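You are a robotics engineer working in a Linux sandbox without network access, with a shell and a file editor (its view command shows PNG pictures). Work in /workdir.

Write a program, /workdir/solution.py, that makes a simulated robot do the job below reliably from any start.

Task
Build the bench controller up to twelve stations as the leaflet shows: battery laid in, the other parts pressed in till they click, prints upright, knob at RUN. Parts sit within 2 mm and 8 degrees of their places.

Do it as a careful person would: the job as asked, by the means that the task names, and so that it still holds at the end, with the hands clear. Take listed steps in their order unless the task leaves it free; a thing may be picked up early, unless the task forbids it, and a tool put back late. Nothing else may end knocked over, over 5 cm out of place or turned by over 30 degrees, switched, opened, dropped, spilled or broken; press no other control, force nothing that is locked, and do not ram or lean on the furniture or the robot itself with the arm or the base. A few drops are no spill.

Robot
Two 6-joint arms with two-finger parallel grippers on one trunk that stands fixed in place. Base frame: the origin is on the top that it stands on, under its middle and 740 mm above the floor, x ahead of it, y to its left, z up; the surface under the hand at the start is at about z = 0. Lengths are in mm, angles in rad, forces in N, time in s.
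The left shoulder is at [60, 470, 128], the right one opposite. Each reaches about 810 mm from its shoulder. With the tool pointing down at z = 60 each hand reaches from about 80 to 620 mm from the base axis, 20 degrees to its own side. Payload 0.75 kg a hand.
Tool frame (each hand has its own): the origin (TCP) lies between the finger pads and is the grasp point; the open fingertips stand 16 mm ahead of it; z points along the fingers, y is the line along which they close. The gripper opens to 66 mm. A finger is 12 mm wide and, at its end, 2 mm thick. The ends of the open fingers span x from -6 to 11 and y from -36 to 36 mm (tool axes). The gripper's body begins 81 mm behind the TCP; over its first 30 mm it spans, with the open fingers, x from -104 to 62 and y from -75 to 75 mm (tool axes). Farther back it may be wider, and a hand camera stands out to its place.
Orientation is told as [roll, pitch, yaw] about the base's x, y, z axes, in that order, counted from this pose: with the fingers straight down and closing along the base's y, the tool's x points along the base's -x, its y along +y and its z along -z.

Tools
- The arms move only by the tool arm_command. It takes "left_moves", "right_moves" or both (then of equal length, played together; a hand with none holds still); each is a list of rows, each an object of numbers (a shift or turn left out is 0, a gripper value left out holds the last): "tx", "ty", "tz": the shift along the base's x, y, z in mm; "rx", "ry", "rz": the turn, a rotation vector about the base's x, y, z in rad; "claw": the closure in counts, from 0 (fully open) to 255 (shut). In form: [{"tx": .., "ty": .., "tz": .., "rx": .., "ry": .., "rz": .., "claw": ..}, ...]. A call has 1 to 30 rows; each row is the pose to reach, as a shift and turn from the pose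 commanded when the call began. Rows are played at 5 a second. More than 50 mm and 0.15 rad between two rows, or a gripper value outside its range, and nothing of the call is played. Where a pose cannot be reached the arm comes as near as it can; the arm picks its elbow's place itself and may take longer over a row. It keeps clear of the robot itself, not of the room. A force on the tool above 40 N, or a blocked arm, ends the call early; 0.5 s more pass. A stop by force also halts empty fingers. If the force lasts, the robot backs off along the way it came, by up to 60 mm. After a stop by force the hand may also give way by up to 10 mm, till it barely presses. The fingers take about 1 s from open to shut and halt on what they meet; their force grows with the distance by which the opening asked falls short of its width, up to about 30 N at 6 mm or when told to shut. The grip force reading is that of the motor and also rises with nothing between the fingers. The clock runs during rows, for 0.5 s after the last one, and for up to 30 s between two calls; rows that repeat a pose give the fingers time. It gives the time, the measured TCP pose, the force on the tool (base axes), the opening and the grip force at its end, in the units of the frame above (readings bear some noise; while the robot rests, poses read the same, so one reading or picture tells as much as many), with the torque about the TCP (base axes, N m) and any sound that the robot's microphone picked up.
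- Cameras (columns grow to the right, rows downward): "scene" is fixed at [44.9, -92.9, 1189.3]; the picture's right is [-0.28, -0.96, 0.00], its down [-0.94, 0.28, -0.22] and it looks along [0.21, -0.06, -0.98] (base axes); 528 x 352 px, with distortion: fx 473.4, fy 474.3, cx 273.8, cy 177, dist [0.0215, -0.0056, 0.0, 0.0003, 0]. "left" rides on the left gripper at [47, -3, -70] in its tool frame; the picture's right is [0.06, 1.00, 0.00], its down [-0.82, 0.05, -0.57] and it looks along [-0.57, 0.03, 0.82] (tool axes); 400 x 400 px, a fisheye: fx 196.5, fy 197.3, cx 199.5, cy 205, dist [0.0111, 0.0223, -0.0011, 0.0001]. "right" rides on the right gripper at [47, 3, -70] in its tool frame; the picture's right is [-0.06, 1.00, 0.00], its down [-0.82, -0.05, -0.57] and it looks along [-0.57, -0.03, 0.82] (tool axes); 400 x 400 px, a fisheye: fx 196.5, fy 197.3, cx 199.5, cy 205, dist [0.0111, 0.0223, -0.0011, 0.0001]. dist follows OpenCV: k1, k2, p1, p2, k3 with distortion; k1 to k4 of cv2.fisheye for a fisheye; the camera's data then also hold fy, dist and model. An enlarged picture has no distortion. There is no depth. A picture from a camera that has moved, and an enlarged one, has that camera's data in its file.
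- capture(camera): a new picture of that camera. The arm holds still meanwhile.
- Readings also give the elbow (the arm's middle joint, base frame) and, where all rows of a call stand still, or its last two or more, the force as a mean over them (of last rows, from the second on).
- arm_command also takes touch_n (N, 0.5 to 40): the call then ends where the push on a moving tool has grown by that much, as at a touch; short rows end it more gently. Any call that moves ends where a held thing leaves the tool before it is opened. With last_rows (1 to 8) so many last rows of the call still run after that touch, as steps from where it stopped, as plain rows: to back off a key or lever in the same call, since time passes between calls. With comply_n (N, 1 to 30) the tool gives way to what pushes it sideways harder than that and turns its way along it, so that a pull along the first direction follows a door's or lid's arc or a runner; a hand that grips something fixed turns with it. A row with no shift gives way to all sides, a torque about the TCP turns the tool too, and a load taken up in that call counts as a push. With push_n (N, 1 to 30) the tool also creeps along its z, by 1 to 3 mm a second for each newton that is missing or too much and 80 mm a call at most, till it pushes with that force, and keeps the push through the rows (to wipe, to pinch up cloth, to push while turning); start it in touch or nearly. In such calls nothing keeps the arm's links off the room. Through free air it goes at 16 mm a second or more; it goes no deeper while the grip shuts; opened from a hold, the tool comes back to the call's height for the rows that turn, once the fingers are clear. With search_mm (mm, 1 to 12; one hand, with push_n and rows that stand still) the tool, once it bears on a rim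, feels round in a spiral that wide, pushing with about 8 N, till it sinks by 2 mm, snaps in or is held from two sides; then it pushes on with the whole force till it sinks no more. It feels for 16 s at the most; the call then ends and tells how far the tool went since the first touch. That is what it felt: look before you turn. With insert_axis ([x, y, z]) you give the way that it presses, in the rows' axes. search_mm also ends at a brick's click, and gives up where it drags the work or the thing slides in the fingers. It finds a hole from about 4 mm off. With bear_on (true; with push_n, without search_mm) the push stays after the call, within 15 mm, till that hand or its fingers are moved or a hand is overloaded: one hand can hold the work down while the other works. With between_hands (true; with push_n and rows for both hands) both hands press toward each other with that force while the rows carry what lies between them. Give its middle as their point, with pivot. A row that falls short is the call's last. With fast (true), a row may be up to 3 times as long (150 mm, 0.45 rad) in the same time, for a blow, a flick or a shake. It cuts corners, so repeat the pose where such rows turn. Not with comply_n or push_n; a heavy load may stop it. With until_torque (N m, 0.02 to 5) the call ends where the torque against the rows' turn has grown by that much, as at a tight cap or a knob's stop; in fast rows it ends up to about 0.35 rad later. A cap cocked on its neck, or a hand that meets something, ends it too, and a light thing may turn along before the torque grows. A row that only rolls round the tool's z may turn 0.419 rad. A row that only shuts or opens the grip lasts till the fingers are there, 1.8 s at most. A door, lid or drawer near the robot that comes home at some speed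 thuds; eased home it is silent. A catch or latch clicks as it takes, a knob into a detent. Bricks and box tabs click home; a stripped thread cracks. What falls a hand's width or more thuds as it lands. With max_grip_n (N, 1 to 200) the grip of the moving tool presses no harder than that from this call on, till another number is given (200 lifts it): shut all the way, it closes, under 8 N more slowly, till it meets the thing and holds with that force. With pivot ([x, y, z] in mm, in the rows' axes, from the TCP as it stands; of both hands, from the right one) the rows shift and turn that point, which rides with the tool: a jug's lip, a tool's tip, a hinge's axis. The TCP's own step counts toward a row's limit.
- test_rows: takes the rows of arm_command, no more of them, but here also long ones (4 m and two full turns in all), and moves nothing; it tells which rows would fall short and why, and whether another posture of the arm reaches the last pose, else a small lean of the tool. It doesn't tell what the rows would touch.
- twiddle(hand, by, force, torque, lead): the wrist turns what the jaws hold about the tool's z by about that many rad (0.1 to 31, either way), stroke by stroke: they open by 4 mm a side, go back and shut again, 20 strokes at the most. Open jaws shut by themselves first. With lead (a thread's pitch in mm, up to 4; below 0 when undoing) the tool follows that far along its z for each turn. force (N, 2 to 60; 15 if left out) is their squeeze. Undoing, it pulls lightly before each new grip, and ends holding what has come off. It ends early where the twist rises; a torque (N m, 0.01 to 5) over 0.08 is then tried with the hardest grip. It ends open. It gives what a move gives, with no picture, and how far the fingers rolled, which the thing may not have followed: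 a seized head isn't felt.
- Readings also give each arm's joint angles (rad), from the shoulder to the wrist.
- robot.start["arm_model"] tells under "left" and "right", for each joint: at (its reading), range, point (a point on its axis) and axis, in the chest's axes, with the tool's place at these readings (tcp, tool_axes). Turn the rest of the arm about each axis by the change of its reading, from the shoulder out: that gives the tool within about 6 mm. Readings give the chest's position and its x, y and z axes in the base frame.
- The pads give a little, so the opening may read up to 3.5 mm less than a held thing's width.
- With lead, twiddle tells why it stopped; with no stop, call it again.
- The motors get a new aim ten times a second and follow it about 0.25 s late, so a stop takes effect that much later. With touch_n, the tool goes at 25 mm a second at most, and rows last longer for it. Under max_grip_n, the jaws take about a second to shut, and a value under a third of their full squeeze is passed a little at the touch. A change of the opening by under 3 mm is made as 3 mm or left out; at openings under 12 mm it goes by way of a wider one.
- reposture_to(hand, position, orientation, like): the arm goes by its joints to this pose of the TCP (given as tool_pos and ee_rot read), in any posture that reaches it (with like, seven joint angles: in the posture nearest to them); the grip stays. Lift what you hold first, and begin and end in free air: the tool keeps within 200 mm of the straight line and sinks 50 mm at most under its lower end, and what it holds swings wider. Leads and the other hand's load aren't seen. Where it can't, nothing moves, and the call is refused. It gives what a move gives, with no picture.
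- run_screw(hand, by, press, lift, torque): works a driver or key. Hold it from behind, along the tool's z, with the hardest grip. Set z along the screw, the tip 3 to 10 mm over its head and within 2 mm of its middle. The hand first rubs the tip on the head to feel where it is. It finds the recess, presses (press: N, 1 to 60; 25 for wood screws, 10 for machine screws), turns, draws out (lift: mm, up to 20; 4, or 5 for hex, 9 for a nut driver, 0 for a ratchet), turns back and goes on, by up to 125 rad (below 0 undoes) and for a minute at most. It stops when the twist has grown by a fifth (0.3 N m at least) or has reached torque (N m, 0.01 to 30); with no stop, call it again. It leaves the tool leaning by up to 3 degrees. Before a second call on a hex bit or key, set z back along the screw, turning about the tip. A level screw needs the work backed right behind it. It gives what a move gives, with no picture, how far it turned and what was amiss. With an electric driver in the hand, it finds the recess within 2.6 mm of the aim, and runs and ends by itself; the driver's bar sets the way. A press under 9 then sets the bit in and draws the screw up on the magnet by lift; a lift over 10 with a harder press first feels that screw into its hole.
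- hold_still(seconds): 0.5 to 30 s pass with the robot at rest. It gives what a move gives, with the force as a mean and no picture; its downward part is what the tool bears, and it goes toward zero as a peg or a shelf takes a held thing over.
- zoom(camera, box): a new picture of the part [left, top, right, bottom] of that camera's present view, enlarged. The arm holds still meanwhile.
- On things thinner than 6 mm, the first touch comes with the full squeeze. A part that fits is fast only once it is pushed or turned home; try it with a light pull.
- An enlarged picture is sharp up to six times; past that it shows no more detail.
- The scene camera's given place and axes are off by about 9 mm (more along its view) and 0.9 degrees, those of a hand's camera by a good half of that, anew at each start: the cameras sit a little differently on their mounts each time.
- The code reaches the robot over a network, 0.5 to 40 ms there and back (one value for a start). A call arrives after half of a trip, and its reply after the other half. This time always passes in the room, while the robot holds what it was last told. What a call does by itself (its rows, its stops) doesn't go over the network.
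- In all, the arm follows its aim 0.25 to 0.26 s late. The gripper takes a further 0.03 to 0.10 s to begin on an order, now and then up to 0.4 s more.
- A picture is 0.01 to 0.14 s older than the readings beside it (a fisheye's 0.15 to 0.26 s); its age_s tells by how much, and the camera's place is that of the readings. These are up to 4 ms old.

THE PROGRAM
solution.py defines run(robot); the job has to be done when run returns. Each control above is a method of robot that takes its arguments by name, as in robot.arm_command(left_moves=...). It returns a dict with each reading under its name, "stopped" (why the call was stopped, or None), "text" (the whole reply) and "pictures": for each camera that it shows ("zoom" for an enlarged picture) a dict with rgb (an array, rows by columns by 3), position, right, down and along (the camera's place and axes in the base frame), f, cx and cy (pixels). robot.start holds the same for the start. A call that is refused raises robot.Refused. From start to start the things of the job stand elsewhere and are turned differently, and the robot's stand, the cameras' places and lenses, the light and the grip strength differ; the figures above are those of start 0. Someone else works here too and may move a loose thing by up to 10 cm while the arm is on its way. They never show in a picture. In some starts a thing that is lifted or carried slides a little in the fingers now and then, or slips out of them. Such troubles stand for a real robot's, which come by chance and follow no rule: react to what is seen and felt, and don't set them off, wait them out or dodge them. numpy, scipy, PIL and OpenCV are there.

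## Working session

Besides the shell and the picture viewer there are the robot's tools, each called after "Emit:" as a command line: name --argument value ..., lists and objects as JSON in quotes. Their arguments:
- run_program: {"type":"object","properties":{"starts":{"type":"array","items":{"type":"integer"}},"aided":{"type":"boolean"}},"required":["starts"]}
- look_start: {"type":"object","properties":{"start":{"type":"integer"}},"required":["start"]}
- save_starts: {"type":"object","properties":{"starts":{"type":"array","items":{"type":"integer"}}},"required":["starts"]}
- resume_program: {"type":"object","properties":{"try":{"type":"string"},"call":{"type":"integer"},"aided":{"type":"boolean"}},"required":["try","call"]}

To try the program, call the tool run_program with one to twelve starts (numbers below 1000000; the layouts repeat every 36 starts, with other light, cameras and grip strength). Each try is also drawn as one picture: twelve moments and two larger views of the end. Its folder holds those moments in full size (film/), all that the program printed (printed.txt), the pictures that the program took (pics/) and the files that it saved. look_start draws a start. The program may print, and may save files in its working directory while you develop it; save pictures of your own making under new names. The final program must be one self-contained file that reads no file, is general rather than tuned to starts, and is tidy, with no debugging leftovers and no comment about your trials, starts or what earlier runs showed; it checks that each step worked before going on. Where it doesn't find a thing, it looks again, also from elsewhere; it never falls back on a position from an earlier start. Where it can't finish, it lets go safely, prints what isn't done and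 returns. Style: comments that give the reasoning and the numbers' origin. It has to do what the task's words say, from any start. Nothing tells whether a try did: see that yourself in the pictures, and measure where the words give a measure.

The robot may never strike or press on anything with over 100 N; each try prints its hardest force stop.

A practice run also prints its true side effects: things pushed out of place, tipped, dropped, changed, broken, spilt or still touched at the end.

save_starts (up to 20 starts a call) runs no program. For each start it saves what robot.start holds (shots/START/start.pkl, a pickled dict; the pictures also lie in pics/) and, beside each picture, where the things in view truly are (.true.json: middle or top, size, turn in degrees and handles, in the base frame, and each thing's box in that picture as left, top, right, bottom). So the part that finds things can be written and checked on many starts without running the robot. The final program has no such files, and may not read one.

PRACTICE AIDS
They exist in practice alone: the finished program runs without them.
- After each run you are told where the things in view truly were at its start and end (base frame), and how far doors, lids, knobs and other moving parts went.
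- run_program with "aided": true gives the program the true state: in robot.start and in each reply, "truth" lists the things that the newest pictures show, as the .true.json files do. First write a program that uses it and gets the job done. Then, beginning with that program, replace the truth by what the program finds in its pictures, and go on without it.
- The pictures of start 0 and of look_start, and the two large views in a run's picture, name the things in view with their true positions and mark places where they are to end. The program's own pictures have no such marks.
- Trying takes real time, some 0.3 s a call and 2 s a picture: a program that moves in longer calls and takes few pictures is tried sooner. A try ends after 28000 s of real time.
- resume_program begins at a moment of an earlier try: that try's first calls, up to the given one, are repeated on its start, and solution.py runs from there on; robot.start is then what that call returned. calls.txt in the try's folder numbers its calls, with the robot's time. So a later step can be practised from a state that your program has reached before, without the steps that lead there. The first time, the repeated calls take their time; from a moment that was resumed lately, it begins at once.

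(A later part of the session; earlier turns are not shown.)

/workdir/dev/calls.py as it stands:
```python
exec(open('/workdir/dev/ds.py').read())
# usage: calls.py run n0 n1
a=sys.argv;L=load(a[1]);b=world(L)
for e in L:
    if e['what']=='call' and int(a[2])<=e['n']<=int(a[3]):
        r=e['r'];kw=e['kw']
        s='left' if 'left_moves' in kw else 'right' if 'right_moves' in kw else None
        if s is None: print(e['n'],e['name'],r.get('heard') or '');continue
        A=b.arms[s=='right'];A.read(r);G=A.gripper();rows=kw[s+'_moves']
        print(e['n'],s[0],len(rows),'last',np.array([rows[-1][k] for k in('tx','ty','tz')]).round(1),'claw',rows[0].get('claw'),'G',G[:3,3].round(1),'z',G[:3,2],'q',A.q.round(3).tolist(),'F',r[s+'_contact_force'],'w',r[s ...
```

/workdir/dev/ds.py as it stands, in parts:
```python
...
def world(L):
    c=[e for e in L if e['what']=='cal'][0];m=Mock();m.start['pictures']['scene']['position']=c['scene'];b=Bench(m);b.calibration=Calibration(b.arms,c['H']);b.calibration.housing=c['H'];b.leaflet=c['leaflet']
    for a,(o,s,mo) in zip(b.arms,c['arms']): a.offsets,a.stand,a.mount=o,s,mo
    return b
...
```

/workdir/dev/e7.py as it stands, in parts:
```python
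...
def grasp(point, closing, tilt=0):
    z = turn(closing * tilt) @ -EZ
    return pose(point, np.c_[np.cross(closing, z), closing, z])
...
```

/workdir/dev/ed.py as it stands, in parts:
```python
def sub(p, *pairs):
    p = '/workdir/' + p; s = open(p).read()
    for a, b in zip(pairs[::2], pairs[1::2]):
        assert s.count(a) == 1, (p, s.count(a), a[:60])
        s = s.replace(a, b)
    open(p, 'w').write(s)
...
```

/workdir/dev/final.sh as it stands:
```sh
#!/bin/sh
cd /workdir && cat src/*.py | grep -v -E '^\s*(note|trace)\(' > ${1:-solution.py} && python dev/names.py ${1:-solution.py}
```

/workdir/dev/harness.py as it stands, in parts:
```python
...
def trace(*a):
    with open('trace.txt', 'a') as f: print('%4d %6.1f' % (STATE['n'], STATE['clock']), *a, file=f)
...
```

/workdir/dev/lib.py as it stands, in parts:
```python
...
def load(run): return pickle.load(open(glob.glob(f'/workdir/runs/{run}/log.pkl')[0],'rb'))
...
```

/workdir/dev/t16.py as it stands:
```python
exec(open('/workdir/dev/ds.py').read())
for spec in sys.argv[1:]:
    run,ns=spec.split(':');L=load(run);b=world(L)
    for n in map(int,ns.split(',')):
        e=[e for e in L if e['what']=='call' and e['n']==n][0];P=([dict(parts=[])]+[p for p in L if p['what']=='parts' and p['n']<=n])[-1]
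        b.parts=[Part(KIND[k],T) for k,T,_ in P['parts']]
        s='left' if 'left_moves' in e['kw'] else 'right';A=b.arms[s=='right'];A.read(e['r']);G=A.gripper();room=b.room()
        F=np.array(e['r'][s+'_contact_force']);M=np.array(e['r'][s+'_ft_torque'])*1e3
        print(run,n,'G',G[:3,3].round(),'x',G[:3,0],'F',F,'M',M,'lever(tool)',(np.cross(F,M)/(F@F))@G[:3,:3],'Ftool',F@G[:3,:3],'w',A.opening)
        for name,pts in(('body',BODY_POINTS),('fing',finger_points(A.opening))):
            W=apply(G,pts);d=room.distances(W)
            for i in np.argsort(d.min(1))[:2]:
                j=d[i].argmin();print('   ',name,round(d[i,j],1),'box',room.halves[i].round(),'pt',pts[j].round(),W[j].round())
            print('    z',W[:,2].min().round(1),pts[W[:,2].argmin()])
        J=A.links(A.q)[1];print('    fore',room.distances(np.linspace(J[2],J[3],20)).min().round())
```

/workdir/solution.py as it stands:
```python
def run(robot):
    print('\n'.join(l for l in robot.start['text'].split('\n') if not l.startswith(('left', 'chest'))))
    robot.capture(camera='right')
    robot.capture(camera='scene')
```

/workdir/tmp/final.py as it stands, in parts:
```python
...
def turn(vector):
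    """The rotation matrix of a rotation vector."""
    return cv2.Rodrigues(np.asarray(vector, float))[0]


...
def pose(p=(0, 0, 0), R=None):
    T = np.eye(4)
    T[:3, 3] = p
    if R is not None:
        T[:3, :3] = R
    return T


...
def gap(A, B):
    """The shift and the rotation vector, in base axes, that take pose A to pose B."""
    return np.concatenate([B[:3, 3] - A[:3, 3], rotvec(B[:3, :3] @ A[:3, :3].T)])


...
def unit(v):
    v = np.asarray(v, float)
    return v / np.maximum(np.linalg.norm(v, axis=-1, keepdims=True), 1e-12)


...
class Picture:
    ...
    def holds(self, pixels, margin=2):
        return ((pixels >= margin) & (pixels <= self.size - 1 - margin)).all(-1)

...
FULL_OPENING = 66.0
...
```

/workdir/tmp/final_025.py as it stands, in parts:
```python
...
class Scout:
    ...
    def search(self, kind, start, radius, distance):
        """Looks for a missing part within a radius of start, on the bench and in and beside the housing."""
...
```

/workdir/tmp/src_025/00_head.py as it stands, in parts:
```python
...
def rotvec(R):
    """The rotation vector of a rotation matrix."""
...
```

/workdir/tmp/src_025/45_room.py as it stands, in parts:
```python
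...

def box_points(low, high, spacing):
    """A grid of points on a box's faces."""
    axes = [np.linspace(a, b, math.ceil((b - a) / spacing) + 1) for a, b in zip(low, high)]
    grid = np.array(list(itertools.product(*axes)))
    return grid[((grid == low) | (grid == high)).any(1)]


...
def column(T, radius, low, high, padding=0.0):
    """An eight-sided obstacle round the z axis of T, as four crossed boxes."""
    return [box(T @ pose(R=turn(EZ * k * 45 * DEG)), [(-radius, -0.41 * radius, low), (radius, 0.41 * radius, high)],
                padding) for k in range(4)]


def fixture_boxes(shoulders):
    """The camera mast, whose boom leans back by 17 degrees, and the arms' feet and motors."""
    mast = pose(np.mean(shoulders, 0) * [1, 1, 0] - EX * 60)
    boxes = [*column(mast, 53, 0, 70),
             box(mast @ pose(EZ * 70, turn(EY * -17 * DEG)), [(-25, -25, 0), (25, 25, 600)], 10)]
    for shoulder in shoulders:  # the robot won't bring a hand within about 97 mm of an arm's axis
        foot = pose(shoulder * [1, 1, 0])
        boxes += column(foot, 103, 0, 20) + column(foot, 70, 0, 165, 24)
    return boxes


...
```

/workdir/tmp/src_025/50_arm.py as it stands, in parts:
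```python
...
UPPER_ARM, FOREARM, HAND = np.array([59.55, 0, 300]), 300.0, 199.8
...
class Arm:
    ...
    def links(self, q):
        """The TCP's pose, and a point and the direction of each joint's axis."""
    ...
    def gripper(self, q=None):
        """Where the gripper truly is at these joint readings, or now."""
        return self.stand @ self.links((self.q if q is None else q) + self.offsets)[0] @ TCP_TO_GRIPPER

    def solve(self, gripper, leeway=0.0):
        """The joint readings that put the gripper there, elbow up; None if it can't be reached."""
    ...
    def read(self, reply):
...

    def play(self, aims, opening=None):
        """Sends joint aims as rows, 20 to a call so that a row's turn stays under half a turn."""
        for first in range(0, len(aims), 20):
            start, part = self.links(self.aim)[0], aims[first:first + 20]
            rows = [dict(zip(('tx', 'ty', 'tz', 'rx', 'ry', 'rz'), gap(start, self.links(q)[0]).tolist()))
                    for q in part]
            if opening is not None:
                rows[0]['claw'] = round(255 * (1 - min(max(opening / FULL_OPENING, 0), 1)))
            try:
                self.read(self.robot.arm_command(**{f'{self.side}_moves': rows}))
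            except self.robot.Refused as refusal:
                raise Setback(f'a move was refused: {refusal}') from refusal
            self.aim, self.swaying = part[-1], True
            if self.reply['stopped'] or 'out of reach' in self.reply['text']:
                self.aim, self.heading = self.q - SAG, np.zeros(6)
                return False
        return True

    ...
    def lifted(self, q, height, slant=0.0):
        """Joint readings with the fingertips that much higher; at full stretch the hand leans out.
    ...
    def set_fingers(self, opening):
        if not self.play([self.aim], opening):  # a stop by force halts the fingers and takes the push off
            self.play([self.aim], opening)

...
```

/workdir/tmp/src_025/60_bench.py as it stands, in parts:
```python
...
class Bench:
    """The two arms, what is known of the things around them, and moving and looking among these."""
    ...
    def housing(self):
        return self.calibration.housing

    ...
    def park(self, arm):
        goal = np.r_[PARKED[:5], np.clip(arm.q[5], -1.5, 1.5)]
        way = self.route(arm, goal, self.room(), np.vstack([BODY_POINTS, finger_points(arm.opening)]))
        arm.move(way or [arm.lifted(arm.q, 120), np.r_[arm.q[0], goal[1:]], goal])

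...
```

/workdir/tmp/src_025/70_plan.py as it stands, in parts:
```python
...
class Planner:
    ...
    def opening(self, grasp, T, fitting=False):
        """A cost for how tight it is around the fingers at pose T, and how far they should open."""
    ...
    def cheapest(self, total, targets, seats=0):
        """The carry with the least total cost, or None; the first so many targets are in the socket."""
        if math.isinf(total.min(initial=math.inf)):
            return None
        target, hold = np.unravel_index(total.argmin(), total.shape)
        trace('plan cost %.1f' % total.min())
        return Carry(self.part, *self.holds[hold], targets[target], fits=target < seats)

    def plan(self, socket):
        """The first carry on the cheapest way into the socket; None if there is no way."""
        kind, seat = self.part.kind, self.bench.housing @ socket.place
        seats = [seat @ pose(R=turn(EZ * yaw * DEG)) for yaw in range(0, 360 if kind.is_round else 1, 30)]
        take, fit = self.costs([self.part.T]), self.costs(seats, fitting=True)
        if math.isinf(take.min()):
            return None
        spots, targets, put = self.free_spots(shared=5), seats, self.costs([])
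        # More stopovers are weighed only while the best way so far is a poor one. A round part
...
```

```bash
cd /workdir && python - <<'E'
exec(open('dev/ed.py').read())
sub('src/50_arm.py','''    def play(self, aims, opening=None):
        """Sends joint aims as rows, 20 to a call so that a row's turn stays under half a turn."""
        for first in range(0, len(aims), 20):
            start, part = self.links(self.aim)[0], aims[first:first + 20]
            rows = [dict(zip(('tx', 'ty', 'tz', 'rx', 'ry', 'rz'), gap(start, self.links(q)[0]).tolist()))
                    for q in part]
            if opening is not None:
                rows[0]['claw'] = round(255 * (1 - min(max(opening / FULL_OPENING, 0), 1)))
            try:
                self.read(self.robot.arm_command(**{f'{self.side}_moves': rows}))
''','''    def rows(self, aims, opening):
        """The argument of a call that goes through these joint aims."""
        moves = [gap(self.links(self.aim)[0], self.links(q)[0]) for q in aims]
        for last, move in zip(moves, moves[1:]):
            if last[3:] @ move[3:] < -1:  # past half a turn a rotation vector flips, and the hand would swing back
                move[3:] -= 2 * math.pi * unit(move[3:])
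        rows = [dict(zip(('tx', 'ty', 'tz', 'rx', 'ry', 'rz'), move.tolist())) for move in moves]
        if opening is not None:
            rows[0]['claw'] = round(255 * (1 - min(max(opening / FULL_OPENING, 0), 1)))
        return {f'{self.side}_moves': rows}

    def meets_itself(self, gripper, opening):
        """Whether the robot would stop on its way down to that pose, to keep clear of the arm's foot."""
        inward = (self.shoulder - gripper[:3, 3]) * [1, 1, 0]
        q = self.solve(pose(5 * unit(inward)) @ gripper, leeway=0.1)  # corrections take up to 5 mm
        if q is None or np.linalg.norm(inward) > HAND + FOOT_RADIUS:
            return False
        way = [*np.linspace(self.aim, self.lifted(q, 120), 16)[1:], *[self.lifted(q, h) for h in (50, 25, 0)]]
        try:
            return "robot's body" in self.robot.test_rows(**self.rows(way, opening))['text']
        except self.robot.Refused:  # too long a way to be tested; the move itself will tell
            return False

    def play(self, aims, opening=None):
        """Sends joint aims as rows, 20 to a call so that a row's turn stays under half a turn."""
        for first in range(0, len(aims), 20):
            part = aims[first:first + 20]
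            try:
                self.read(self.robot.arm_command(**self.rows(part, opening)))
''')
sub('src/45_room.py','''column(foot, 103, 0, 20)''','''column(foot, FOOT_RADIUS, 0, 20)''','''def box_points(low, high, spacing):''','''FOOT_RADIUS = 103  # of the eight-sided plate that each arm stands on


def box_points(low, high, spacing):''')
sub('src/70_plan.py','''        """The carry with the least total cost, or None; the first so many targets are in the socket."""
        if math.isinf(total.min(initial=math.inf)):
            return None
        target, hold = np.unravel_index(total.argmin(), total.shape)
        trace('plan cost %.1f' % total.min())
''','''        """The carry with the least total cost, or None; the first so many targets are in the socket.

        Holds that bring a hand too near its arm's foot are left for when there is no other.
        """
        def is_clear(arm, grasp):
            return not arm.meets_itself(self.part.T @ grasp.T, self.opening(grasp, self.part.T)[1])

        least = total.min(0, initial=math.inf)
        order = np.argsort(least, kind='stable')[:np.isfinite(least).sum()]
        if not len(order):
            return None
        hold = next((hold for hold in order if is_clear(*self.holds[hold])), order[0])
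        target = total[:, hold].argmin()
        trace('plan cost %.1f of %.1f' % (least[hold], total.min()), list(order).index(hold))
''')
E
dev/final.sh tmp/final.py; cat src/*.py dev/harness.py dev/e10.py > solution.py
```

```text
undefined set()
unused ['_', '__init__', 'run', 'vote']
longest 119 lines 2305
```

Emit:
run_program --starts '[56,58,125,84,85]' --aided true

```text
start 56: the program ran to its end; ended at 1632 s after 1545 calls; force stops 0; side effects: none; picture: runs/029_start56/film.png
truly, at the start (base frame, mm): backup battery middle [434.0, 220.0, 9.0], turned 53.0 degrees; two-station module middle [214.0, 200.0, 11.0], turned -82.0 degrees; two-station module middle [336.0, 155.0, 11.0], turned 137.0 degrees; two-station module middle [257.0, 302.0, 11.0], turned 0.0 degrees; two-station module middle [573.0, 231.0, 11.0], turned 82.0 degrees; two-station module middle [72.0, 69.0, 11.0], turned -34.0 degrees; two-station module middle [460.0, 469.0, 11.0], turned -115.0 degrees; green terminal block middle [190.0, -488.0, 10.0], turned -82.0 degrees; green terminal block middle [226.0, -331.0, 10.0], turned 48.0 degrees; green terminal block middle [187.0, -164.0, 10.0], turned 46.0 degrees; green terminal block middle [557.0, -295.0, 10.0], turned -141.0 degrees; green terminal block middle [164.0, -548.0, 10.0], turned -172.0 degrees; green terminal block middle [97.0, -186.0, 10.0], turned -131.0 degrees; blue fuse carrier middle [127.0, 2.0, 8.0], turned 147.0 degrees; orange sensor link middle [381.0, 285.0, 9.0], turned -39.0 degrees; red blanking cap middle [353.0, 227.0, 9.0], turned 171.0 degrees
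truly, at the end (base frame, mm): backup battery middle [421.0, 60.0, 77.0], turned -90.0 degrees; two-station module middle [319.0, -54.0, 62.0], turned -90.0 degrees; two-station module middle [319.0, -84.0, 62.0], turned -90.0 degrees; two-station module middle [319.0, -114.0, 62.0], turned -91.0 degrees; two-station module middle [319.0, -144.0, 62.0], turned -90.0 degrees; green terminal block middle [272.0, -54.0, 68.0], turned -91.0 degrees; blue fuse carrier middle [319.0, 6.0, 57.0], turned -91.0 degrees; orange sensor link middle [358.0, 60.0, 77.0], turned -90.0 degrees; red blanking cap middle [311.0, 60.0, 77.0], turned 82.0 degrees; red blanking cap middle [269.0, 60.0, 77.0], turned -131.0 degrees; selector knob middle [413.0, -138.0, 88.0], turned -90.0 degrees; wiring cover middle [303.0, -84.0, 91.0], turned -90.0 degrees
At the bay 5: the module has slid in the fingers.
At the terminal 5: the right arm fell short.
At the terminal 5: the right arm fell short.
At the terminal 5: the right arm fell short.
At the terminal 5: the right arm fell short.
At the terminal 5: the right arm fell short.
At the terminal 5: the right arm fell short.
At the terminal 5: the right arm fell short.
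At the terminal 5: the right arm fell short.
At the terminal 6: the right arm fell short.
At the terminal 6: the right arm fell short.
At the terminal 6: the right arm fell short.
At the terminal 6: the right arm fell short.
At the terminal 6: the right arm fell short.
All parts are fitted.

start 58: the program ran to its end; ended at 1593 s after 1422 calls; force stops 0; side effects: none; picture: runs/029_start58/film.png
truly, at the start (base frame, mm): backup battery middle [538.0, 350.0, 9.0], turned 87.0 degrees; two-station module middle [298.0, 291.0, 11.0], turned 167.0 degrees; two-station module middle [394.0, 296.0, 11.0], turned -161.0 degrees; two-station module middle [356.0, 409.0, 11.0], turned -12.0 degrees; two-station module middle [145.0, 292.0, 11.0], turned 145.0 degrees; two-station module middle [453.0, 308.0, 11.0], turned -150.0 degrees; two-station module middle [340.0, 522.0, 11.0], turned -176.0 degrees; green terminal block middle [166.0, 83.0, 10.0], turned -27.0 degrees; green terminal block middle [149.0, -263.0, 10.0], turned -89.0 degrees; green terminal block middle [282.0, -158.0, 10.0], turned -124.0 degrees; green terminal block middle [190.0, -1.0, 10.0], turned 44.0 degrees; green terminal block middle [548.0, -27.0, 10.0], turned -33.0 degrees; green terminal block middle [537.0, 43.0, 10.0], turned 29.0 degrees; white terminal block middle [513.0, -333.0, 10.0], turned -154.0 degrees; blue fuse carrier middle [177.0, 421.0, 8.0], turned 173.0 degrees; orange sensor link middle [234.0, 351.0, 9.0], turned -14.0 degrees
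truly, at the end (base frame, mm): backup battery middle [421.0, 161.0, 77.0], turned -90.0 degrees; two-station module middle [319.0, -74.0, 62.0], turned -90.0 degrees; two-station module middle [319.0, 46.0, 62.0], turned -90.0 degrees; two-station module middle [319.0, -14.0, 62.0], turned -90.0 degrees; two-station module middle [319.0, 76.0, 62.0], turned -90.0 degrees; two-station module middle [319.0, 16.0, 62.0], turned -90.0 degrees; two-station module middle [319.0, -44.0, 62.0], turned -90.0 degrees; green terminal block middle [272.0, 46.0, 68.0], turned -91.0 degrees; green terminal block middle [272.0, 76.0, 68.0], turned -91.0 degrees; white terminal block middle [272.0, 106.0, 68.0], turned -90.0 degrees; blue fuse carrier middle [319.0, 106.0, 57.0], turned -90.0 degrees; orange sensor link middle [358.0, 160.0, 77.0], turned -89.0 degrees; red blanking cap middle [311.0, 160.0, 77.0], turned -150.0 degrees; red blanking cap middle [269.0, 160.0, 77.0], turned -162.0 degrees; selector knob middle [413.0, -38.0, 88.0], turned -90.0 degrees; wiring cover middle [303.0, 17.0, 91.0], turned -90.0 degrees
At the bay 6: the module has slid in the fingers.
At the bay 6: the module has slid in the fingers.
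At the fuse: the left arm fell short.
At the fuse: the left arm fell short.
At the fuse: the left arm fell short.
At the fuse: the left arm fell short.
At the fuse: the left arm fell short.
All parts are fitted.

start 125: the program ran to its end; ended at 1732 s after 1255 calls; force stops 0; side effects: none; picture: runs/029_start125/film.png
truly, at the start (base frame, mm): backup battery middle [439.0, 378.0, 9.0], turned 81.0 degrees; two-station module middle [580.0, 422.0, 11.0], turned 149.0 degrees; two-station module middle [415.0, 264.0, 11.0], turned -110.0 degrees; two-station module middle [154.0, 255.0, 11.0], turned -14.0 degrees; two-station module middle [262.0, 301.0, 11.0], turned 79.0 degrees; two-station module middle [44.0, 272.0, 11.0], turned 101.0 degrees; two-station module middle [536.0, 152.0, 11.0], turned 123.0 degrees; green terminal block middle [204.0, -271.0, 10.0], turned -151.0 degrees; green terminal block middle [311.0, -156.0, 10.0], turned -178.0 degrees; green terminal block middle [186.0, -391.0, 10.0], turned 143.0 degrees; green terminal block middle [534.0, -73.0, 10.0], turned -20.0 degrees; green terminal block middle [170.0, 97.0, 10.0], turned -56.0 degrees; green terminal block middle [146.0, 15.0, 10.0], turned 6.0 degrees; white terminal block middle [178.0, -29.0, 10.0], turned 66.0 degrees; blue fuse carrier middle [226.0, 517.0, 8.0], turned 67.0 degrees; orange sensor link middle [239.0, 356.0, 9.0], turned 137.0 degrees
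truly, at the end (base frame, mm): backup battery middle [422.0, 160.0, 77.0], turned -89.0 degrees; two-station module middle [319.0, -74.0, 62.0], turned -90.0 degrees; two-station module middle [319.0, -14.0, 62.0], turned -90.0 degrees; two-station module middle [319.0, 16.0, 62.0], turned -90.0 degrees; two-station module middle [319.0, -44.0, 62.0], turned -90.0 degrees; green terminal block middle [272.0, -74.0, 68.0], turned -90.0 degrees; blue fuse carrier middle [319.0, 106.0, 57.0], turned -90.0 degrees; orange sensor link middle [358.0, 160.0, 77.0], turned -90.0 degrees; red blanking cap middle [269.0, 160.0, 77.0], turned -156.0 degrees; red blanking cap middle [311.0, 160.0, 77.0], turned 75.0 degrees; selector knob middle [413.0, -38.0, 88.0], turned -89.0 degrees; wiring cover middle [303.0, 16.0, 91.0], turned -90.0 degrees
At the bay 2: the module is not where it was.
At the terminal 6: the green block is not home.
At the terminal 6: the green block has slid in the fingers.
At the terminal 6: the green block has slid in the fingers.
At the fuse: the left arm fell short.
At the fuse: the left arm fell short.
At the fuse: the left arm fell short.
At the fuse: the left arm fell short.
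At the fuse: the left arm fell short.
At the sensor link: the sensor link has slid in the fingers.
At the knob: the fingers did not get round the knob.
All parts are fitted.

start 84: the program ran to its end; ended at 1430 s after 1057 calls; force stops 0; side effects: none; picture: runs/029_start84/film.png
truly, at the start (base frame, mm): backup battery middle [532.0, 190.0, 9.0], turned -42.0 degrees; two-station module middle [451.0, 386.0, 11.0], turned 174.0 degrees; two-station module middle [646.0, 406.0, 11.0], turned 29.0 degrees; two-station module middle [313.0, 575.0, 11.0], turned -142.0 degrees; two-station module middle [544.0, -28.0, 11.0], turned 179.0 degrees; two-station module middle [437.0, 280.0, 11.0], turned -64.0 degrees; two-station module middle [346.0, 406.0, 11.0], turned 66.0 degrees; green terminal block middle [237.0, 251.0, 10.0], turned -159.0 degrees; green terminal block middle [263.0, -175.0, 10.0], turned -75.0 degrees; green terminal block middle [289.0, -407.0, 10.0], turned -34.0 degrees; green terminal block middle [146.0, 116.0, 10.0], turned -111.0 degrees; green terminal block middle [495.0, -136.0, 10.0], turned -46.0 degrees; green terminal block middle [453.0, -142.0, 10.0], turned -67.0 degrees; white terminal block middle [285.0, -334.0, 10.0], turned 176.0 degrees; blue fuse carrier middle [295.0, 494.0, 8.0], turned -69.0 degrees; orange sensor link middle [160.0, 390.0, 9.0], turned 27.0 degrees
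truly, at the end (base frame, mm): backup battery middle [422.0, 160.0, 77.0], turned -90.0 degrees; two-station module middle [319.0, -44.0, 62.0], turned -90.0 degrees; two-station module middle [319.0, -14.0, 62.0], turned -90.0 degrees; two-station module middle [319.0, 76.0, 62.0], turned -90.0 degrees; two-station module middle [319.0, 46.0, 62.0], turned -89.0 degrees; green terminal block middle [272.0, 16.0, 68.0], turned -90.0 degrees; green terminal block middle [272.0, 46.0, 68.0], turned -89.0 degrees; green terminal block middle [272.0, 76.0, 68.0], turned -91.0 degrees; white terminal block middle [272.0, 106.0, 68.0], turned -90.0 degrees; blue fuse carrier middle [319.0, 106.0, 57.0], turned -90.0 degrees; orange sensor link middle [358.0, 160.0, 77.0], turned -90.0 degrees; red blanking cap middle [311.0, 160.0, 77.0], turned -77.0 degrees; selector knob middle [413.0, -38.0, 88.0], turned -90.0 degrees; wiring cover middle [303.0, 16.0, 91.0], turned -90.0 degrees
At the bay 5: the module is not where it was.
At the fuse: the left arm fell short.
At the fuse: the left arm fell short.
All parts are fitted.

start 85: the program ran to its end; ended at 1358 s after 991 calls; force stops 0; side effects: none; picture: runs/029_start85/film.png
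truly, at the start (base frame, mm): backup battery middle [434.0, 305.0, 9.0], turned 163.0 degrees; two-station module middle [128.0, 352.0, 11.0], turned 173.0 degrees; two-station module middle [165.0, 2.0, 11.0], turned -66.0 degrees; two-station module middle [237.0, 287.0, 11.0], turned -128.0 degrees; two-station module middle [98.0, 125.0, 11.0], turned 168.0 degrees; two-station module middle [351.0, 432.0, 11.0], turned -24.0 degrees; two-station module middle [645.0, 400.0, 11.0], turned 41.0 degrees; green terminal block middle [511.0, -84.0, 10.0], turned -36.0 degrees; green terminal block middle [216.0, -397.0, 10.0], turned -52.0 degrees; green terminal block middle [194.0, -234.0, 10.0], turned -171.0 degrees; green terminal block middle [64.0, -241.0, 10.0], turned 5.0 degrees; green terminal block middle [386.0, -168.0, 10.0], turned 43.0 degrees; green terminal block middle [102.0, -78.0, 10.0], turned -89.0 degrees; white terminal block middle [70.0, -289.0, 10.0], turned -27.0 degrees; blue fuse carrier middle [209.0, 360.0, 8.0], turned 42.0 degrees; orange sensor link middle [331.0, 232.0, 9.0], turned -22.0 degrees
truly, at the end (base frame, mm): backup battery middle [422.0, 161.0, 77.0], turned -90.0 degrees; two-station module middle [319.0, -14.0, 62.0], turned -90.0 degrees; two-station module middle [319.0, -44.0, 62.0], turned -90.0 degrees; two-station module middle [319.0, 46.0, 62.0], turned -90.0 degrees; two-station module middle [319.0, 76.0, 62.0], turned -89.0 degrees; two-station module middle [319.0, 16.0, 62.0], turned -90.0 degrees; two-station module middle [319.0, -74.0, 62.0], turned -90.0 degrees; green terminal block middle [272.0, -74.0, 68.0], turned -91.0 degrees; green terminal block middle [272.0, -44.0, 68.0],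 turned -90.0 degrees; green terminal block middle [272.0, 16.0, 68.0], turned -92.0 degrees; green terminal block middle [272.0, 46.0, 68.0], turned -90.0 degrees; green terminal block middle [272.0, -14.0, 68.0], turned -91.0 degrees; green terminal block middle [272.0, 76.0, 68.0], turned -91.0 degrees; white terminal block middle [272.0, 106.0, 68.0], turned -90.0 degrees; blue fuse carrier middle [319.0, 106.0, 57.0], turned -90.0 degrees; orange sensor link middle [358.0, 160.0, 77.0], turned -90.0 degrees
At the bay 2: the module is not where it was.
At the cap 1: no clear way for the left arm.
At the cap 1: no clear way for the left arm.
At the cap 1: no clear way for the left arm.
At the cap 1: no clear way for the left arm.
At the cap 1: no clear way for the left arm.
At the cap 1: no clear way for the left arm.
At the cap 1: no clear way for the left arm.
At the cap 1: no clear way for the left arm.
At the cap 1: no clear way for the left arm.
At the cap 1: no clear way for the left arm.
At the cap 1: no clear way for the left arm.
At the cap 1: no clear way for the left arm.
At the cap 1: no clear way for the left arm.
At the cap 1: no clear way for the left arm.
At the cap 1: no clear way for the left arm.
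At the cap 1: no clear way for the left arm.
At the cap 1: no clear way for the left arm.
At the cap 1: no clear way for the left arm.
At the cap 1: no clear way for the left arm.
At the cap 1: no clear way for the left arm.
At the cap 1: no clear way for the left arm.
At the cap 1: no clear way for the left arm.
At the cap 1: no clear way for the left arm.
At the cap 1: no clear way for the left arm.
At the cap 1: no clear way for the left arm.
At the cap 1: no clear way for the left arm.
At the cap 1: no clear way for the left arm.
At the cap 1: no clear way for the left arm.
At the cap 1: no clear way for the left arm.
At the cap 1: no clear way for the left arm.
Not done: cap 1, cap 2, knob, cover.
While withdrawing: no clear way for the left arm.
While withdrawing: no clear way for the left arm.
While withdrawing: no clear way for the left arm.
```

```bash
cd /workdir && export OMP_NUM_THREADS=1; grep -m1 -B10 -A3 "SETBACK cap 1" runs/029_start85/trace.txt | cut -c1-220; echo; grep -B4 "SETBACK terminal [56]" runs/029_start56/trace.txt | grep -v SETBACK | cut -c1-200 | sed 's/right hand out of reach, approached as far as the arm can//' | head -50; grep -B4 "SETBACK fuse" runs/029_start125/trace.txt | grep -v SETBACK | cut -c1-200 | head -12
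```

```text
 931 1263.5 near [-0.5 -0.3 11.7  0.1 -0.1 -0.2]
 932 1265.1 press 0 [ 0.4 -0.1  1.4 -0.1 -0.1 -0.2] [0.9, -0.3, 2.6]
 933 1265.8 press 6 [ 0.9  0.4  0.   0.2 -0.3 -0.1] [-0.2, -0.4, 8.8]
 945 1281.5 lies [-0.7  0.6 -0.1  1.1 -0.2  0.1] [(0.8, True), (0.63, False), (0.56, False)]
 945 1281.5 DONE battery  False
 945 1281.5 plan cost 2.3 of 2.3 0
 945 1281.5 CARRY cap 1 left w 24 [456.8 232.5   7.8] -> [311.7 158.4  68.1] tilts [13, 13] lead 40
 951 1290.4 pre 0.83 [-0.   0.1  0.   0.1  0.   0. ] miss [-0.6  1.9 20. ] 42.0
 953 1292.9 shut 22.1 30.0 [ 0.1 -0.  -0.6]
 955 1293.9 learn 0.81 [-0.5  0.1 -0.4  0.  -0.   0. ]
 956 1295.7 SETBACK cap 1 no clear way for the left arm
 959 1300.8 SETBACK cap 1 no clear way for the left arm
 960 1302.5 SETBACK cap 1 no clear way for the left arm
 961 1304.3 SETBACK cap 1 no clear way for the left arm

 813  999.2 missing ['white block']
 815  999.2 plan cost 4.9 of 4.9 0
 815  999.2 CARRY terminal 5 right w 16 [ 164.9 -548.4    9.4] -> [ 272.8 -144.7   58. ] tilts [26, 26] lead 60
 816 1003.3    > : row 17 (row 17: the arm would meet the robot's body; short by 15.0 mm and 0.017 rad)
 817 1005.1 missing ['white block']
 821 1005.1 plan cost 5.4 of 5.4 0
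 821 1005.1 CARRY terminal 5 right w 16 [ 164.9 -548.4    9.4] -> [160. -90.   0.] tilts [39, 39] lead 60
 822 1008.6    > : row 2 (row 2: the arm would meet the robot's body; short by 18.0 mm and 0.052 rad)
 822 1008.6 missing ['white block']
 826 1008.6 plan cost 6.0 of 6.0 0
 826 1008.6 CARRY terminal 5 right w 20 [ 164.9 -548.4    9.4] -> [160. -90.   0.] tilts [38, 39] lead 60
 827 1014.7    > : row 15 (row 15: the arm would meet the robot's body; short by 8.0 mm and 0.175 rad)
 828 1016.4 missing ['white block']
 832 1016.4 plan cost 7.0 of 7.0 0
 832 1016.4 CARRY terminal 5 right w 20 [ 164.9 -548.4    9.4] -> [160. -90.   0.] tilts [26, 26] lead 60
 833 1019.9    > : row 2 (row 2: the arm would meet the robot's body; short by 14.0 mm and 0.052 rad)
 834 1021.7 missing ['white block']
 838 1021.7 plan cost 16.5 of 16.5 0
 838 1021.7 CARRY terminal 5 right w 16 [ 164.9 -548.4    9.4] -> [160. -90.   0.] tilts [39, 39] lead 60
 839 1026.5    > : row 9 (row 9: the arm would meet the robot's body; short by 8.0 mm and 0.157 rad)
 840 1028.3 missing ['white block']
 843 1028.3 plan cost 16.9 of 16.9 0
 843 1028.3 CARRY terminal 5 right w 20 [ 164.9 -548.4    9.4] -> [160. -90.   0.] tilts [38, 39] lead 60
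 844 1032.6    > : row 6 (row 6: the arm would meet the robot's body; short by 6.0 mm and 0.087 rad)
 844 1032.6 missing ['white block']
 846 1032.6 plan cost 24.9 of 24.9 0
 846 1032.6 CARRY terminal 5 right w 16 [ 164.9 -548.4    9.4] -> [ 272.8 -144.7   58. ] tilts [26, 26] lead 60
 847 1037.4    > : row 9 (row 9: the arm would meet the robot's body; short by 2.0 mm and 0.07 rad)
 848 1039.2 missing ['white block']
 849 1039.2 plan cost 26.1 of 26.1 0
 849 1039.2 CARRY terminal 5 right w 20 [ 164.9 -548.4    9.4] -> [160. -90.   0.] tilts [26, 26] lead 60
 850 1051.3    > : row 7 (row 7: the arm would meet the robot's body; short by 4.0 mm and 0.07 rad)
--
 874 1080.3 missing ['white block']
 917 1084.8 plan cost 5.8 of 5.8 0
 917 1084.8 CARRY terminal 6 right w 17.0 [ 164.4 -548.6    9. ] -> [190.   0.   0.] tilts [27, 27] lead 116
 918 1099.1    > : row 12 (row 12: the arm would meet the robot's body; short by 15.0 mm and 0.017 rad)
 918 1099.1 missing ['white block']
 961 1102.0 plan cost 6.0 of 6.0 0
 961 1102.0 CARRY terminal 6 right w 21.0 [ 165.  -547.7    8.7] -> [190.   0.   0.] tilts [45, 45] lead 153
 962 1115.2    > : row 8 (row 8: the arm would meet the robot's body; short by 2.0 mm and 0.052 rad)
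 962 1115.2 missing ['white block']
1005 1118.1 plan cost 5.9 of 5.9 0
1005 1118.1 CARRY terminal 6 right w 21.0 [ 164.5 -548.1    9.5] -> [190.   0.   0.] tilts [27, 27] lead 210
1007 1134.7    > : row 2 (row 2: the arm would meet the robot's body; short by 1.0 mm and 0.07 rad)
1007 1134.7 missing ['white block']
1050 1138.0 plan cost 6.3 of 6.3 0
1050 1138.0 CARRY terminal 6 right w 17.0 [ 163.7 -548.8    8.8] -> [ 100. -105.    0.] tilts [49, 49] lead 175
1051 1151.0    > : row 6 (row 6: the arm would meet the robot's body; short by 3.0 mm and 0.07 rad)
1051 1151.0 missing ['white block']
 903 1256.2 plan cost 7.9 of 7.9 0
 903 1256.2 CARRY fuse left w 30 [225.7 517.5   7.8] -> [415. 570.   0.] tilts [39, 51] lead 40
 910 1269.3 pre 0.83 [ 0.   0.2 -0.2 -0.2 -0.   0.1] miss [ 0.3 -6.1 24.6] 47.9
 911 1270.1    > left hand out of reach, approached as far as the arm can: row 1 (row 1: the arm would meet the robot's body; short by 7.0 mm and 0.0 rad)
--
 918 1281.5 second look True 35.632853201848675
 923 1286.2 plan cost 8.1 of 8.1 0
 923 1286.2 CARRY fuse left w 30 [225.7 517.    7.6] -> [100. 105.   0.] tilts [51, 39] lead 67
 927 1294.8    > left hand out of reach, approached as far as the arm can: row 3 (row 3: the arm would meet the robot's body; short by 8.0 mm and 0.0 rad)
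 930 1296.5 plan cost 10.6 of 10.6 0
 930 1296.5 CARRY fuse left w 30 [225.6 517.5   7.4] -> [100. 105.   0.] tilts [51, 39] lead 107
 934 1302.2    > left hand out of reach, approached as far as the arm can: row 3 (row 3: the arm would meet the robot's body; short by 7.0 mm and 0.0 rad)
```

```bash
cd /workdir && cp tmp/final_025.py solution.py
```

```text
(no output)
```

```bash
cd /workdir && export OMP_NUM_THREADS=1; python dev/calls.py 029_start85 946 961 | cut -c1-200; python dev/t16.py 029_start85:953,956,958 | cut -c1-200; python - <<'E'
exec(open('/workdir/dev/ds.py').read())
L=load('029_start85');b=world(L)
print(b.housing[:3,3],b.leaflet[:3,3],rotvec(b.leaflet@pose(R=turn(-EX*LEAFLET_SLOPE)))/DEG)
P=[p for p in L if p['what']=='parts'][-1]
for (k,T,l),s in zip(P['parts'],P['sockets']):
    if not s: print(k,T[:3,3])
E
```

```text
946 l 19 last [ 76.  117.6 -88.4] claw 93 G [456.5 234.9  59.5] z [ 0.   -0.22 -0.97] q [-0.433, 0.352, 1.622, -0.26, 1.07, 1.207] F [-0.9, 1.3, 2.6] w 42.0   
947 hold_still 
949 l 4 last [ -1.   -2.  -31.1] claw None G [456.3 233.3  28.3] z [-0.   -0.22 -0.98] q [-0.439, 0.401, 1.656, -0.263, 0.993, 1.232] F [0.6, -0.2, 2.7] w 42.0   
950 hold_still 
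952 l 5 last [  0.2  -1.6 -20. ] claw None G [456.1 231.7   8.8] z [-0.   -0.22 -0.98] q [-0.442, 0.434, 1.677, -0.275, 0.94, 1.246] F [0.0, 0.1, 2.1] w 42.0   
953 l 1 last [0. 0. 0.] claw 255 G [456.  231.7   8.5] z [-0.   -0.22 -0.98] q [-0.441, 0.435, 1.676, -0.276, 0.942, 1.247] F [-1.0, 0.9, 2.2] w 22.1   
954 hold_still 
956 l 6 last [ 2.8 -1.2 57.9] claw None G [455.8 232.   50. ] z [-0.01 -0.21 -0.98] q [-0.441, 0.379, 1.611, -0.256, 1.073, 1.205] F [0.4, -0.7, -3.7] w 22.1   
957 l 6 last [-1.2  0.2 44. ] claw None G [456.1 231.4  94.1] z [-0.02 -0.21 -0.98] q [-0.441, 0.331, 1.531, -0.243, 1.2, 1.17] F [0.3, -1.4, -3.5] w 22.1   
958 hold_still 
959 l 6 last [-0.9  0.1 45. ] claw None G [456.4 230.1 138.6] z [-0.02 -0.22 -0.98] q [-0.441, 0.3, 1.427, -0.239, 1.331, 1.149] F [1.1, -0.8, -2.8] w 22.1   
960 hold_still 
961 hold_still 
029_start85 953 G [456. 232.   9.] x [ 0.    0.98 -0.22] F [-1.   0.9  2.2] M [ 30. -10. -50.] lever(tool) [ 2.9  -3.45  1.98] Ftool [ 0.4  -1.01 -2.34] w 22.1
    body 28.7 box [0. 0. 0.] pt [-26.  25. -97.] [481. 227. 109.]
    body 39.9 box [147. 113.  42.] pt [-26.   0. -97.] [456. 227. 109.]
    z 79.6 [ 59.  18. -86.]
    fing -1.7 box [12. 12.  6.] pt [-5. 11.  0.] [467. 227.  10.]
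    fing -0.3 box [12. 12.  0.] pt [-7. 12. -6.] [468. 226.  16.]
    z 7.4 [ 5.1  12.55  0.  ]
    fore 149.0
029_start85 956 G [456. 232.  50.] x [-0.01  0.98 -0.21] F [ 0.4 -0.7 -3.7] M [-140. -130.   60.] lever(tool) [ 36.15 -36.15   3.48] Ftool [0.09 0.46 3.76] w 22.1
    body 60.4 box [0. 0. 0.] pt [-26.   0. -97.] [457. 227. 150.]
    body 72.5 box [147. 113.  42.] pt [-26.   0. -97.] [457. 227. 150.]
    z 121.3 [ 59.  18. -86.]
    fing 14.9 box [0. 0. 0.] pt [-16.  14. -32.] [470. 223.  84.]
    fing 27.7 box [147. 113.  42.] pt [-16. -14. -32.] [442. 223.  85.]
    z 48.8 [ 5.1  12.55  0.  ]
    fore 185.0
029_start85 958 G [ 262. -482.  266.] x [-0.99 -0.17 -0.03] F [1.7 0.  0.4] M [-30. -30. -10.] lever(tool) [-3.71  2.61 16.65] Ftool [-1.69 -0.32 -0.33] w 33.8
    body 172.3 box [70. 29. 82.] pt [ 59.  18. -86.] [ 197. -466.  349.]
    body 174.4 box [70. 29. 82.] pt [ 59.  18. -86.] [ 197. -466.  349.]
    z 348.6 [ 59.  18. -86.]
    fing 136.8 box [70. 29. 82.] pt [ 5. 18.  0.] [ 254. -465.  264.]
    fing 139.1 box [70. 29. 82.] pt [ 5. 18.  0.] [ 254. -465.  264.]
    z 264.4 [ 5.1 18.4  0. ]
    fore 231.0
[355.73  48.46   0.05] [ 44. 226.   0.] [ 0. -0.  6.]
cover [ 462.05 -408.09   -0.31]
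knob [ 225.32 -164.9     0.78]
cap [540.88 278.57  -0.62]
cap [456.79 232.5   -0.73]
```

View /workdir/runs/029_start85/film.png

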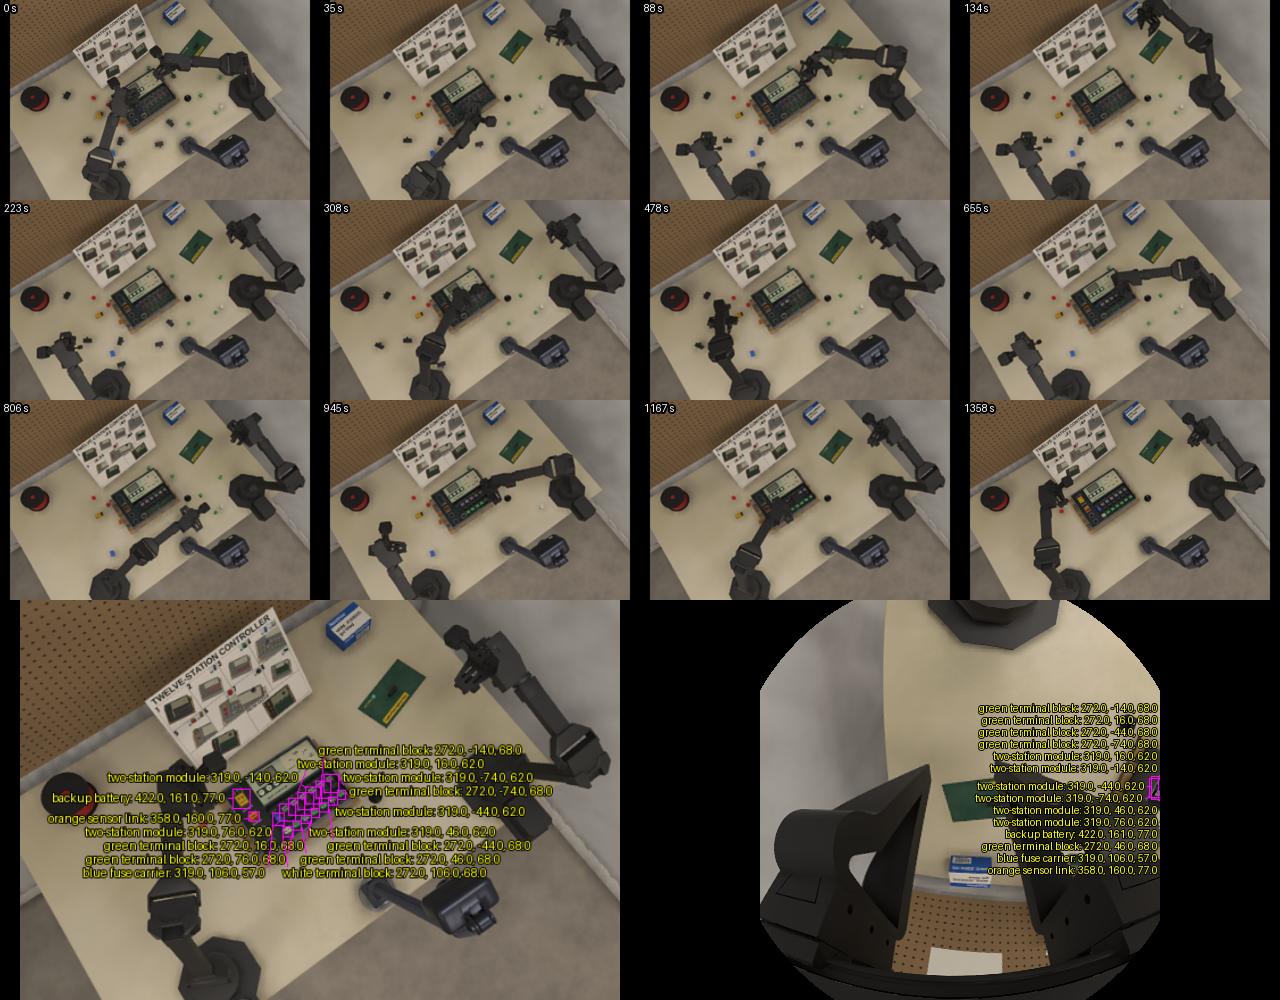

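```bash
cd /workdir && cat > dev/e15.py <<'E'

def main(robot):
    import re
    b = Bench(robot); arm = b.arms[0]
    b.park(arm); out = {}
    for opening, claw, lean, roll in ((66, None, 0, 0), (66, None, 25, 0), (66, 24, 25, 0), (24, None, 25, 0), (24, None, 25, 90), (24, None, 10, 0)):
        arm.set_fingers(opening)
        for x, y in itertools.product(range(20, 161, 20), range(0, 161, 20)):
            az = math.atan2(y, x)
            R = turn(EZ * az) @ turn(EY * lean * DEG) @ turn(EZ * roll * DEG) @ DOWN
            qs = [arm.solve(pose(arm.shoulder * [1, 1, 0] + [x, y, z], R), leeway=0.2) for z in (130, 100, 70, 40, 10)]
            if math.hypot(x, y) < 75 or any(q is None for q in qs): continue
            way = [*np.linspace(arm.aim, qs[0], 7)[1:-1], *[arm.solve(pose(arm.shoulder * [1, 1, 0] + [x, y, z], R), leeway=0.2) for z in range(130, 9, -5)]]
            out[opening, claw, lean, roll, x, y] = robot.test_rows(**arm.rows(way, claw))['text']
    pickle.dump(out, open('tests.pkl', 'wb'))
E
cat src/*.py dev/harness.py dev/e15.py > solution.py
```

```text
(no output)
```

Emit:
run_program --starts '[0]' --aided true

```text
start 0: the program ran to its end; ended at 12 s after 373 calls; force stops 0; side effects: none; picture: runs/030_start0/film.png
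truly, at the start (base frame, mm): backup battery middle [522.0, -191.0, 9.0], turned -12.0 degrees; two-station module middle [182.0, 2.0, 11.0], turned 135.0 degrees; two-station module middle [306.0, 117.0, 11.0], turned 97.0 degrees; two-station module middle [570.0, 199.0, 11.0], turned -128.0 degrees; two-station module middle [371.0, 93.0, 11.0], turned -124.0 degrees; two-station module middle [429.0, 219.0, 11.0], turned -104.0 degrees; two-station module middle [519.0, 34.0, 11.0], turned -1.0 degrees; green terminal block middle [230.0, -494.0, 10.0], turned 84.0 degrees; green terminal block middle [184.0, -268.0, 10.0], turned 93.0 degrees; green terminal block middle [513.0, -273.0, 10.0], turned 52.0 degrees; green terminal block middle [586.0, -382.0, 10.0], turned 22.0 degrees; green terminal block middle [218.0, -355.0, 10.0], turned -134.0 degrees; green terminal block middle [187.0, -502.0, 10.0], turned -5.0 degrees; white terminal block middle [359.0, -596.0, 10.0], turned -158.0 degrees; blue fuse carrier middle [584.0, 285.0, 8.0], turned -52.0 degrees; orange sensor link middle [244.0, 51.0, 9.0], turned -88.0 degrees
truly, at the end (base frame, mm): backup battery middle [522.0, -191.0, 9.0], turned -12.0 degrees; two-station module middle [182.0, 2.0, 11.0], turned 135.0 degrees; two-station module middle [306.0, 117.0, 11.0], turned 97.0 degrees; two-station module middle [570.0, 199.0, 11.0], turned -128.0 degrees; two-station module middle [371.0, 93.0, 11.0], turned -124.0 degrees; two-station module middle [429.0, 219.0, 11.0], turned -104.0 degrees; two-station module middle [519.0, 34.0, 11.0], turned -1.0 degrees; green terminal block middle [230.0, -494.0, 10.0], turned 84.0 degrees; green terminal block middle [184.0, -268.0, 10.0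], turned 93.0 degrees; green terminal block middle [513.0, -273.0, 10.0], turned 52.0 degrees; green terminal block middle [586.0, -382.0, 10.0], turned 22.0 degrees; green terminal block middle [218.0, -355.0, 10.0], turned -134.0 degrees; green terminal block middle [187.0, -502.0, 10.0], turned -5.0 degrees; white terminal block middle [359.0, -596.0, 10.0], turned -158.0 degrees; blue fuse carrier middle [584.0, 285.0, 8.0], turned -52.0 degrees; orange sensor link middle [244.0, 51.0, 9.0], turned -88.0 degrees
```

```bash
cd /workdir && cp tmp/final_025.py solution.py; cat > dev/t36.py <<'E'
import pickle,re,glob
out=pickle.load(open(sorted(glob.glob('/workdir/runs/*/tests.pkl'))[-1],'rb'))
for key in dict.fromkeys(k[:4] for k in out):
    print(key)
    for x in range(160,19,-20):
        s='%4d: '%x
        for y in range(0,161,20):
            t=out.get((*key,x,y))
            if t is None: s+='     '
            elif 'every' in t: s+='    .'
            else: s+='%4d'%(130-5*(int(re.search(r'row (\d+)',t)[1])-6))+(' ' if 'body' in t else '?')
        print(s)
E
python dev/t36.py
```

```text
(66, None, 0, 0)
 160:     .    .    .    .    .    .    .    .    .
 140:     .    .    .    .    .    .    .    .    .
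 120:   60   60   25     .    .    .    .    .    .
 100:   80   80   80   75   20     .    .    .    .
  80:   80   80   80   80   80   25     .    .    .
  60:                  85   80   80     .    .    .
  40:                       85   85   20     .    .
  20:                       85   85   40     .    .
(66, None, 25, 0)
 160:     .    .    .    .    .    .    .    .    .
 140:     .    .    .    .    .    .    .    .    .
 120:     .    .    .    .    .    .    .    .    .
 100:   85   85   80     .    .    .    .    .    .
  80:   85   85   85   85   80     .    .    .    .
  60:                  85   85   80     .    .    .
  40:                       90   80     .    .    .
  20:                       90   85     .    .    .
(66, 24, 25, 0)
 160:     .    .    .    .    .    .    .    .    .
 140:     .    .    .    .    .    .    .    .    .
 120:     .    .    .    .    .    .    .    .    .
 100:   85   85   80     .    .    .    .    .    .
  80:   85   85   85   85   80     .    .    .    .
  60:                  85   85   80     .    .    .
  40:                       90   80     .    .    .
  20:                       90   85     .    .    .
(24, None, 25, 0)
 160:     .    .    .    .    .    .    .    .    .
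 140:     .    .    .    .    .    .    .    .    .
 120:     .    .    .    .    .    .    .    .    .
 100:   85   85   85   80     .    .    .    .    .
  80:   85   85   85   85   80     .    .    .    .
  60:                  85   85   80     .    .    .
  40:                       85   80     .    .    .
  20:                       90   85     .    .    .
(24, None, 25, 90)
 160:     .    .    .    .    .    .    .    .    .
 140:     .    .    .    .    .    .    .    .    .
 120:   75   75   75     .    .    .    .    .    .
 100:   75   85   75   75   75     .    .    .    .
  80:   90   85   85   85   75   75     .    .    .
  60:                  85   85   75     .    .    .
  40:                       85   80     .    .    .
  20:                       90   80     .    .    .
(24, None, 10, 0)
 160:     .    .    .    .    .    .    .    .    .
 140:     .    .    .    .    .    .    .    .    .
 120:   20   75   20     .    .    .    .    .    .
 100:   85   85   85   80   15     .    .    .    .
  80:   85   85   85   85   80     .    .    .    .
  60:                  85   80   80     .    .    .
  40:                       85   80     .    .    .
  20:                       85   85     .    .    .
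```

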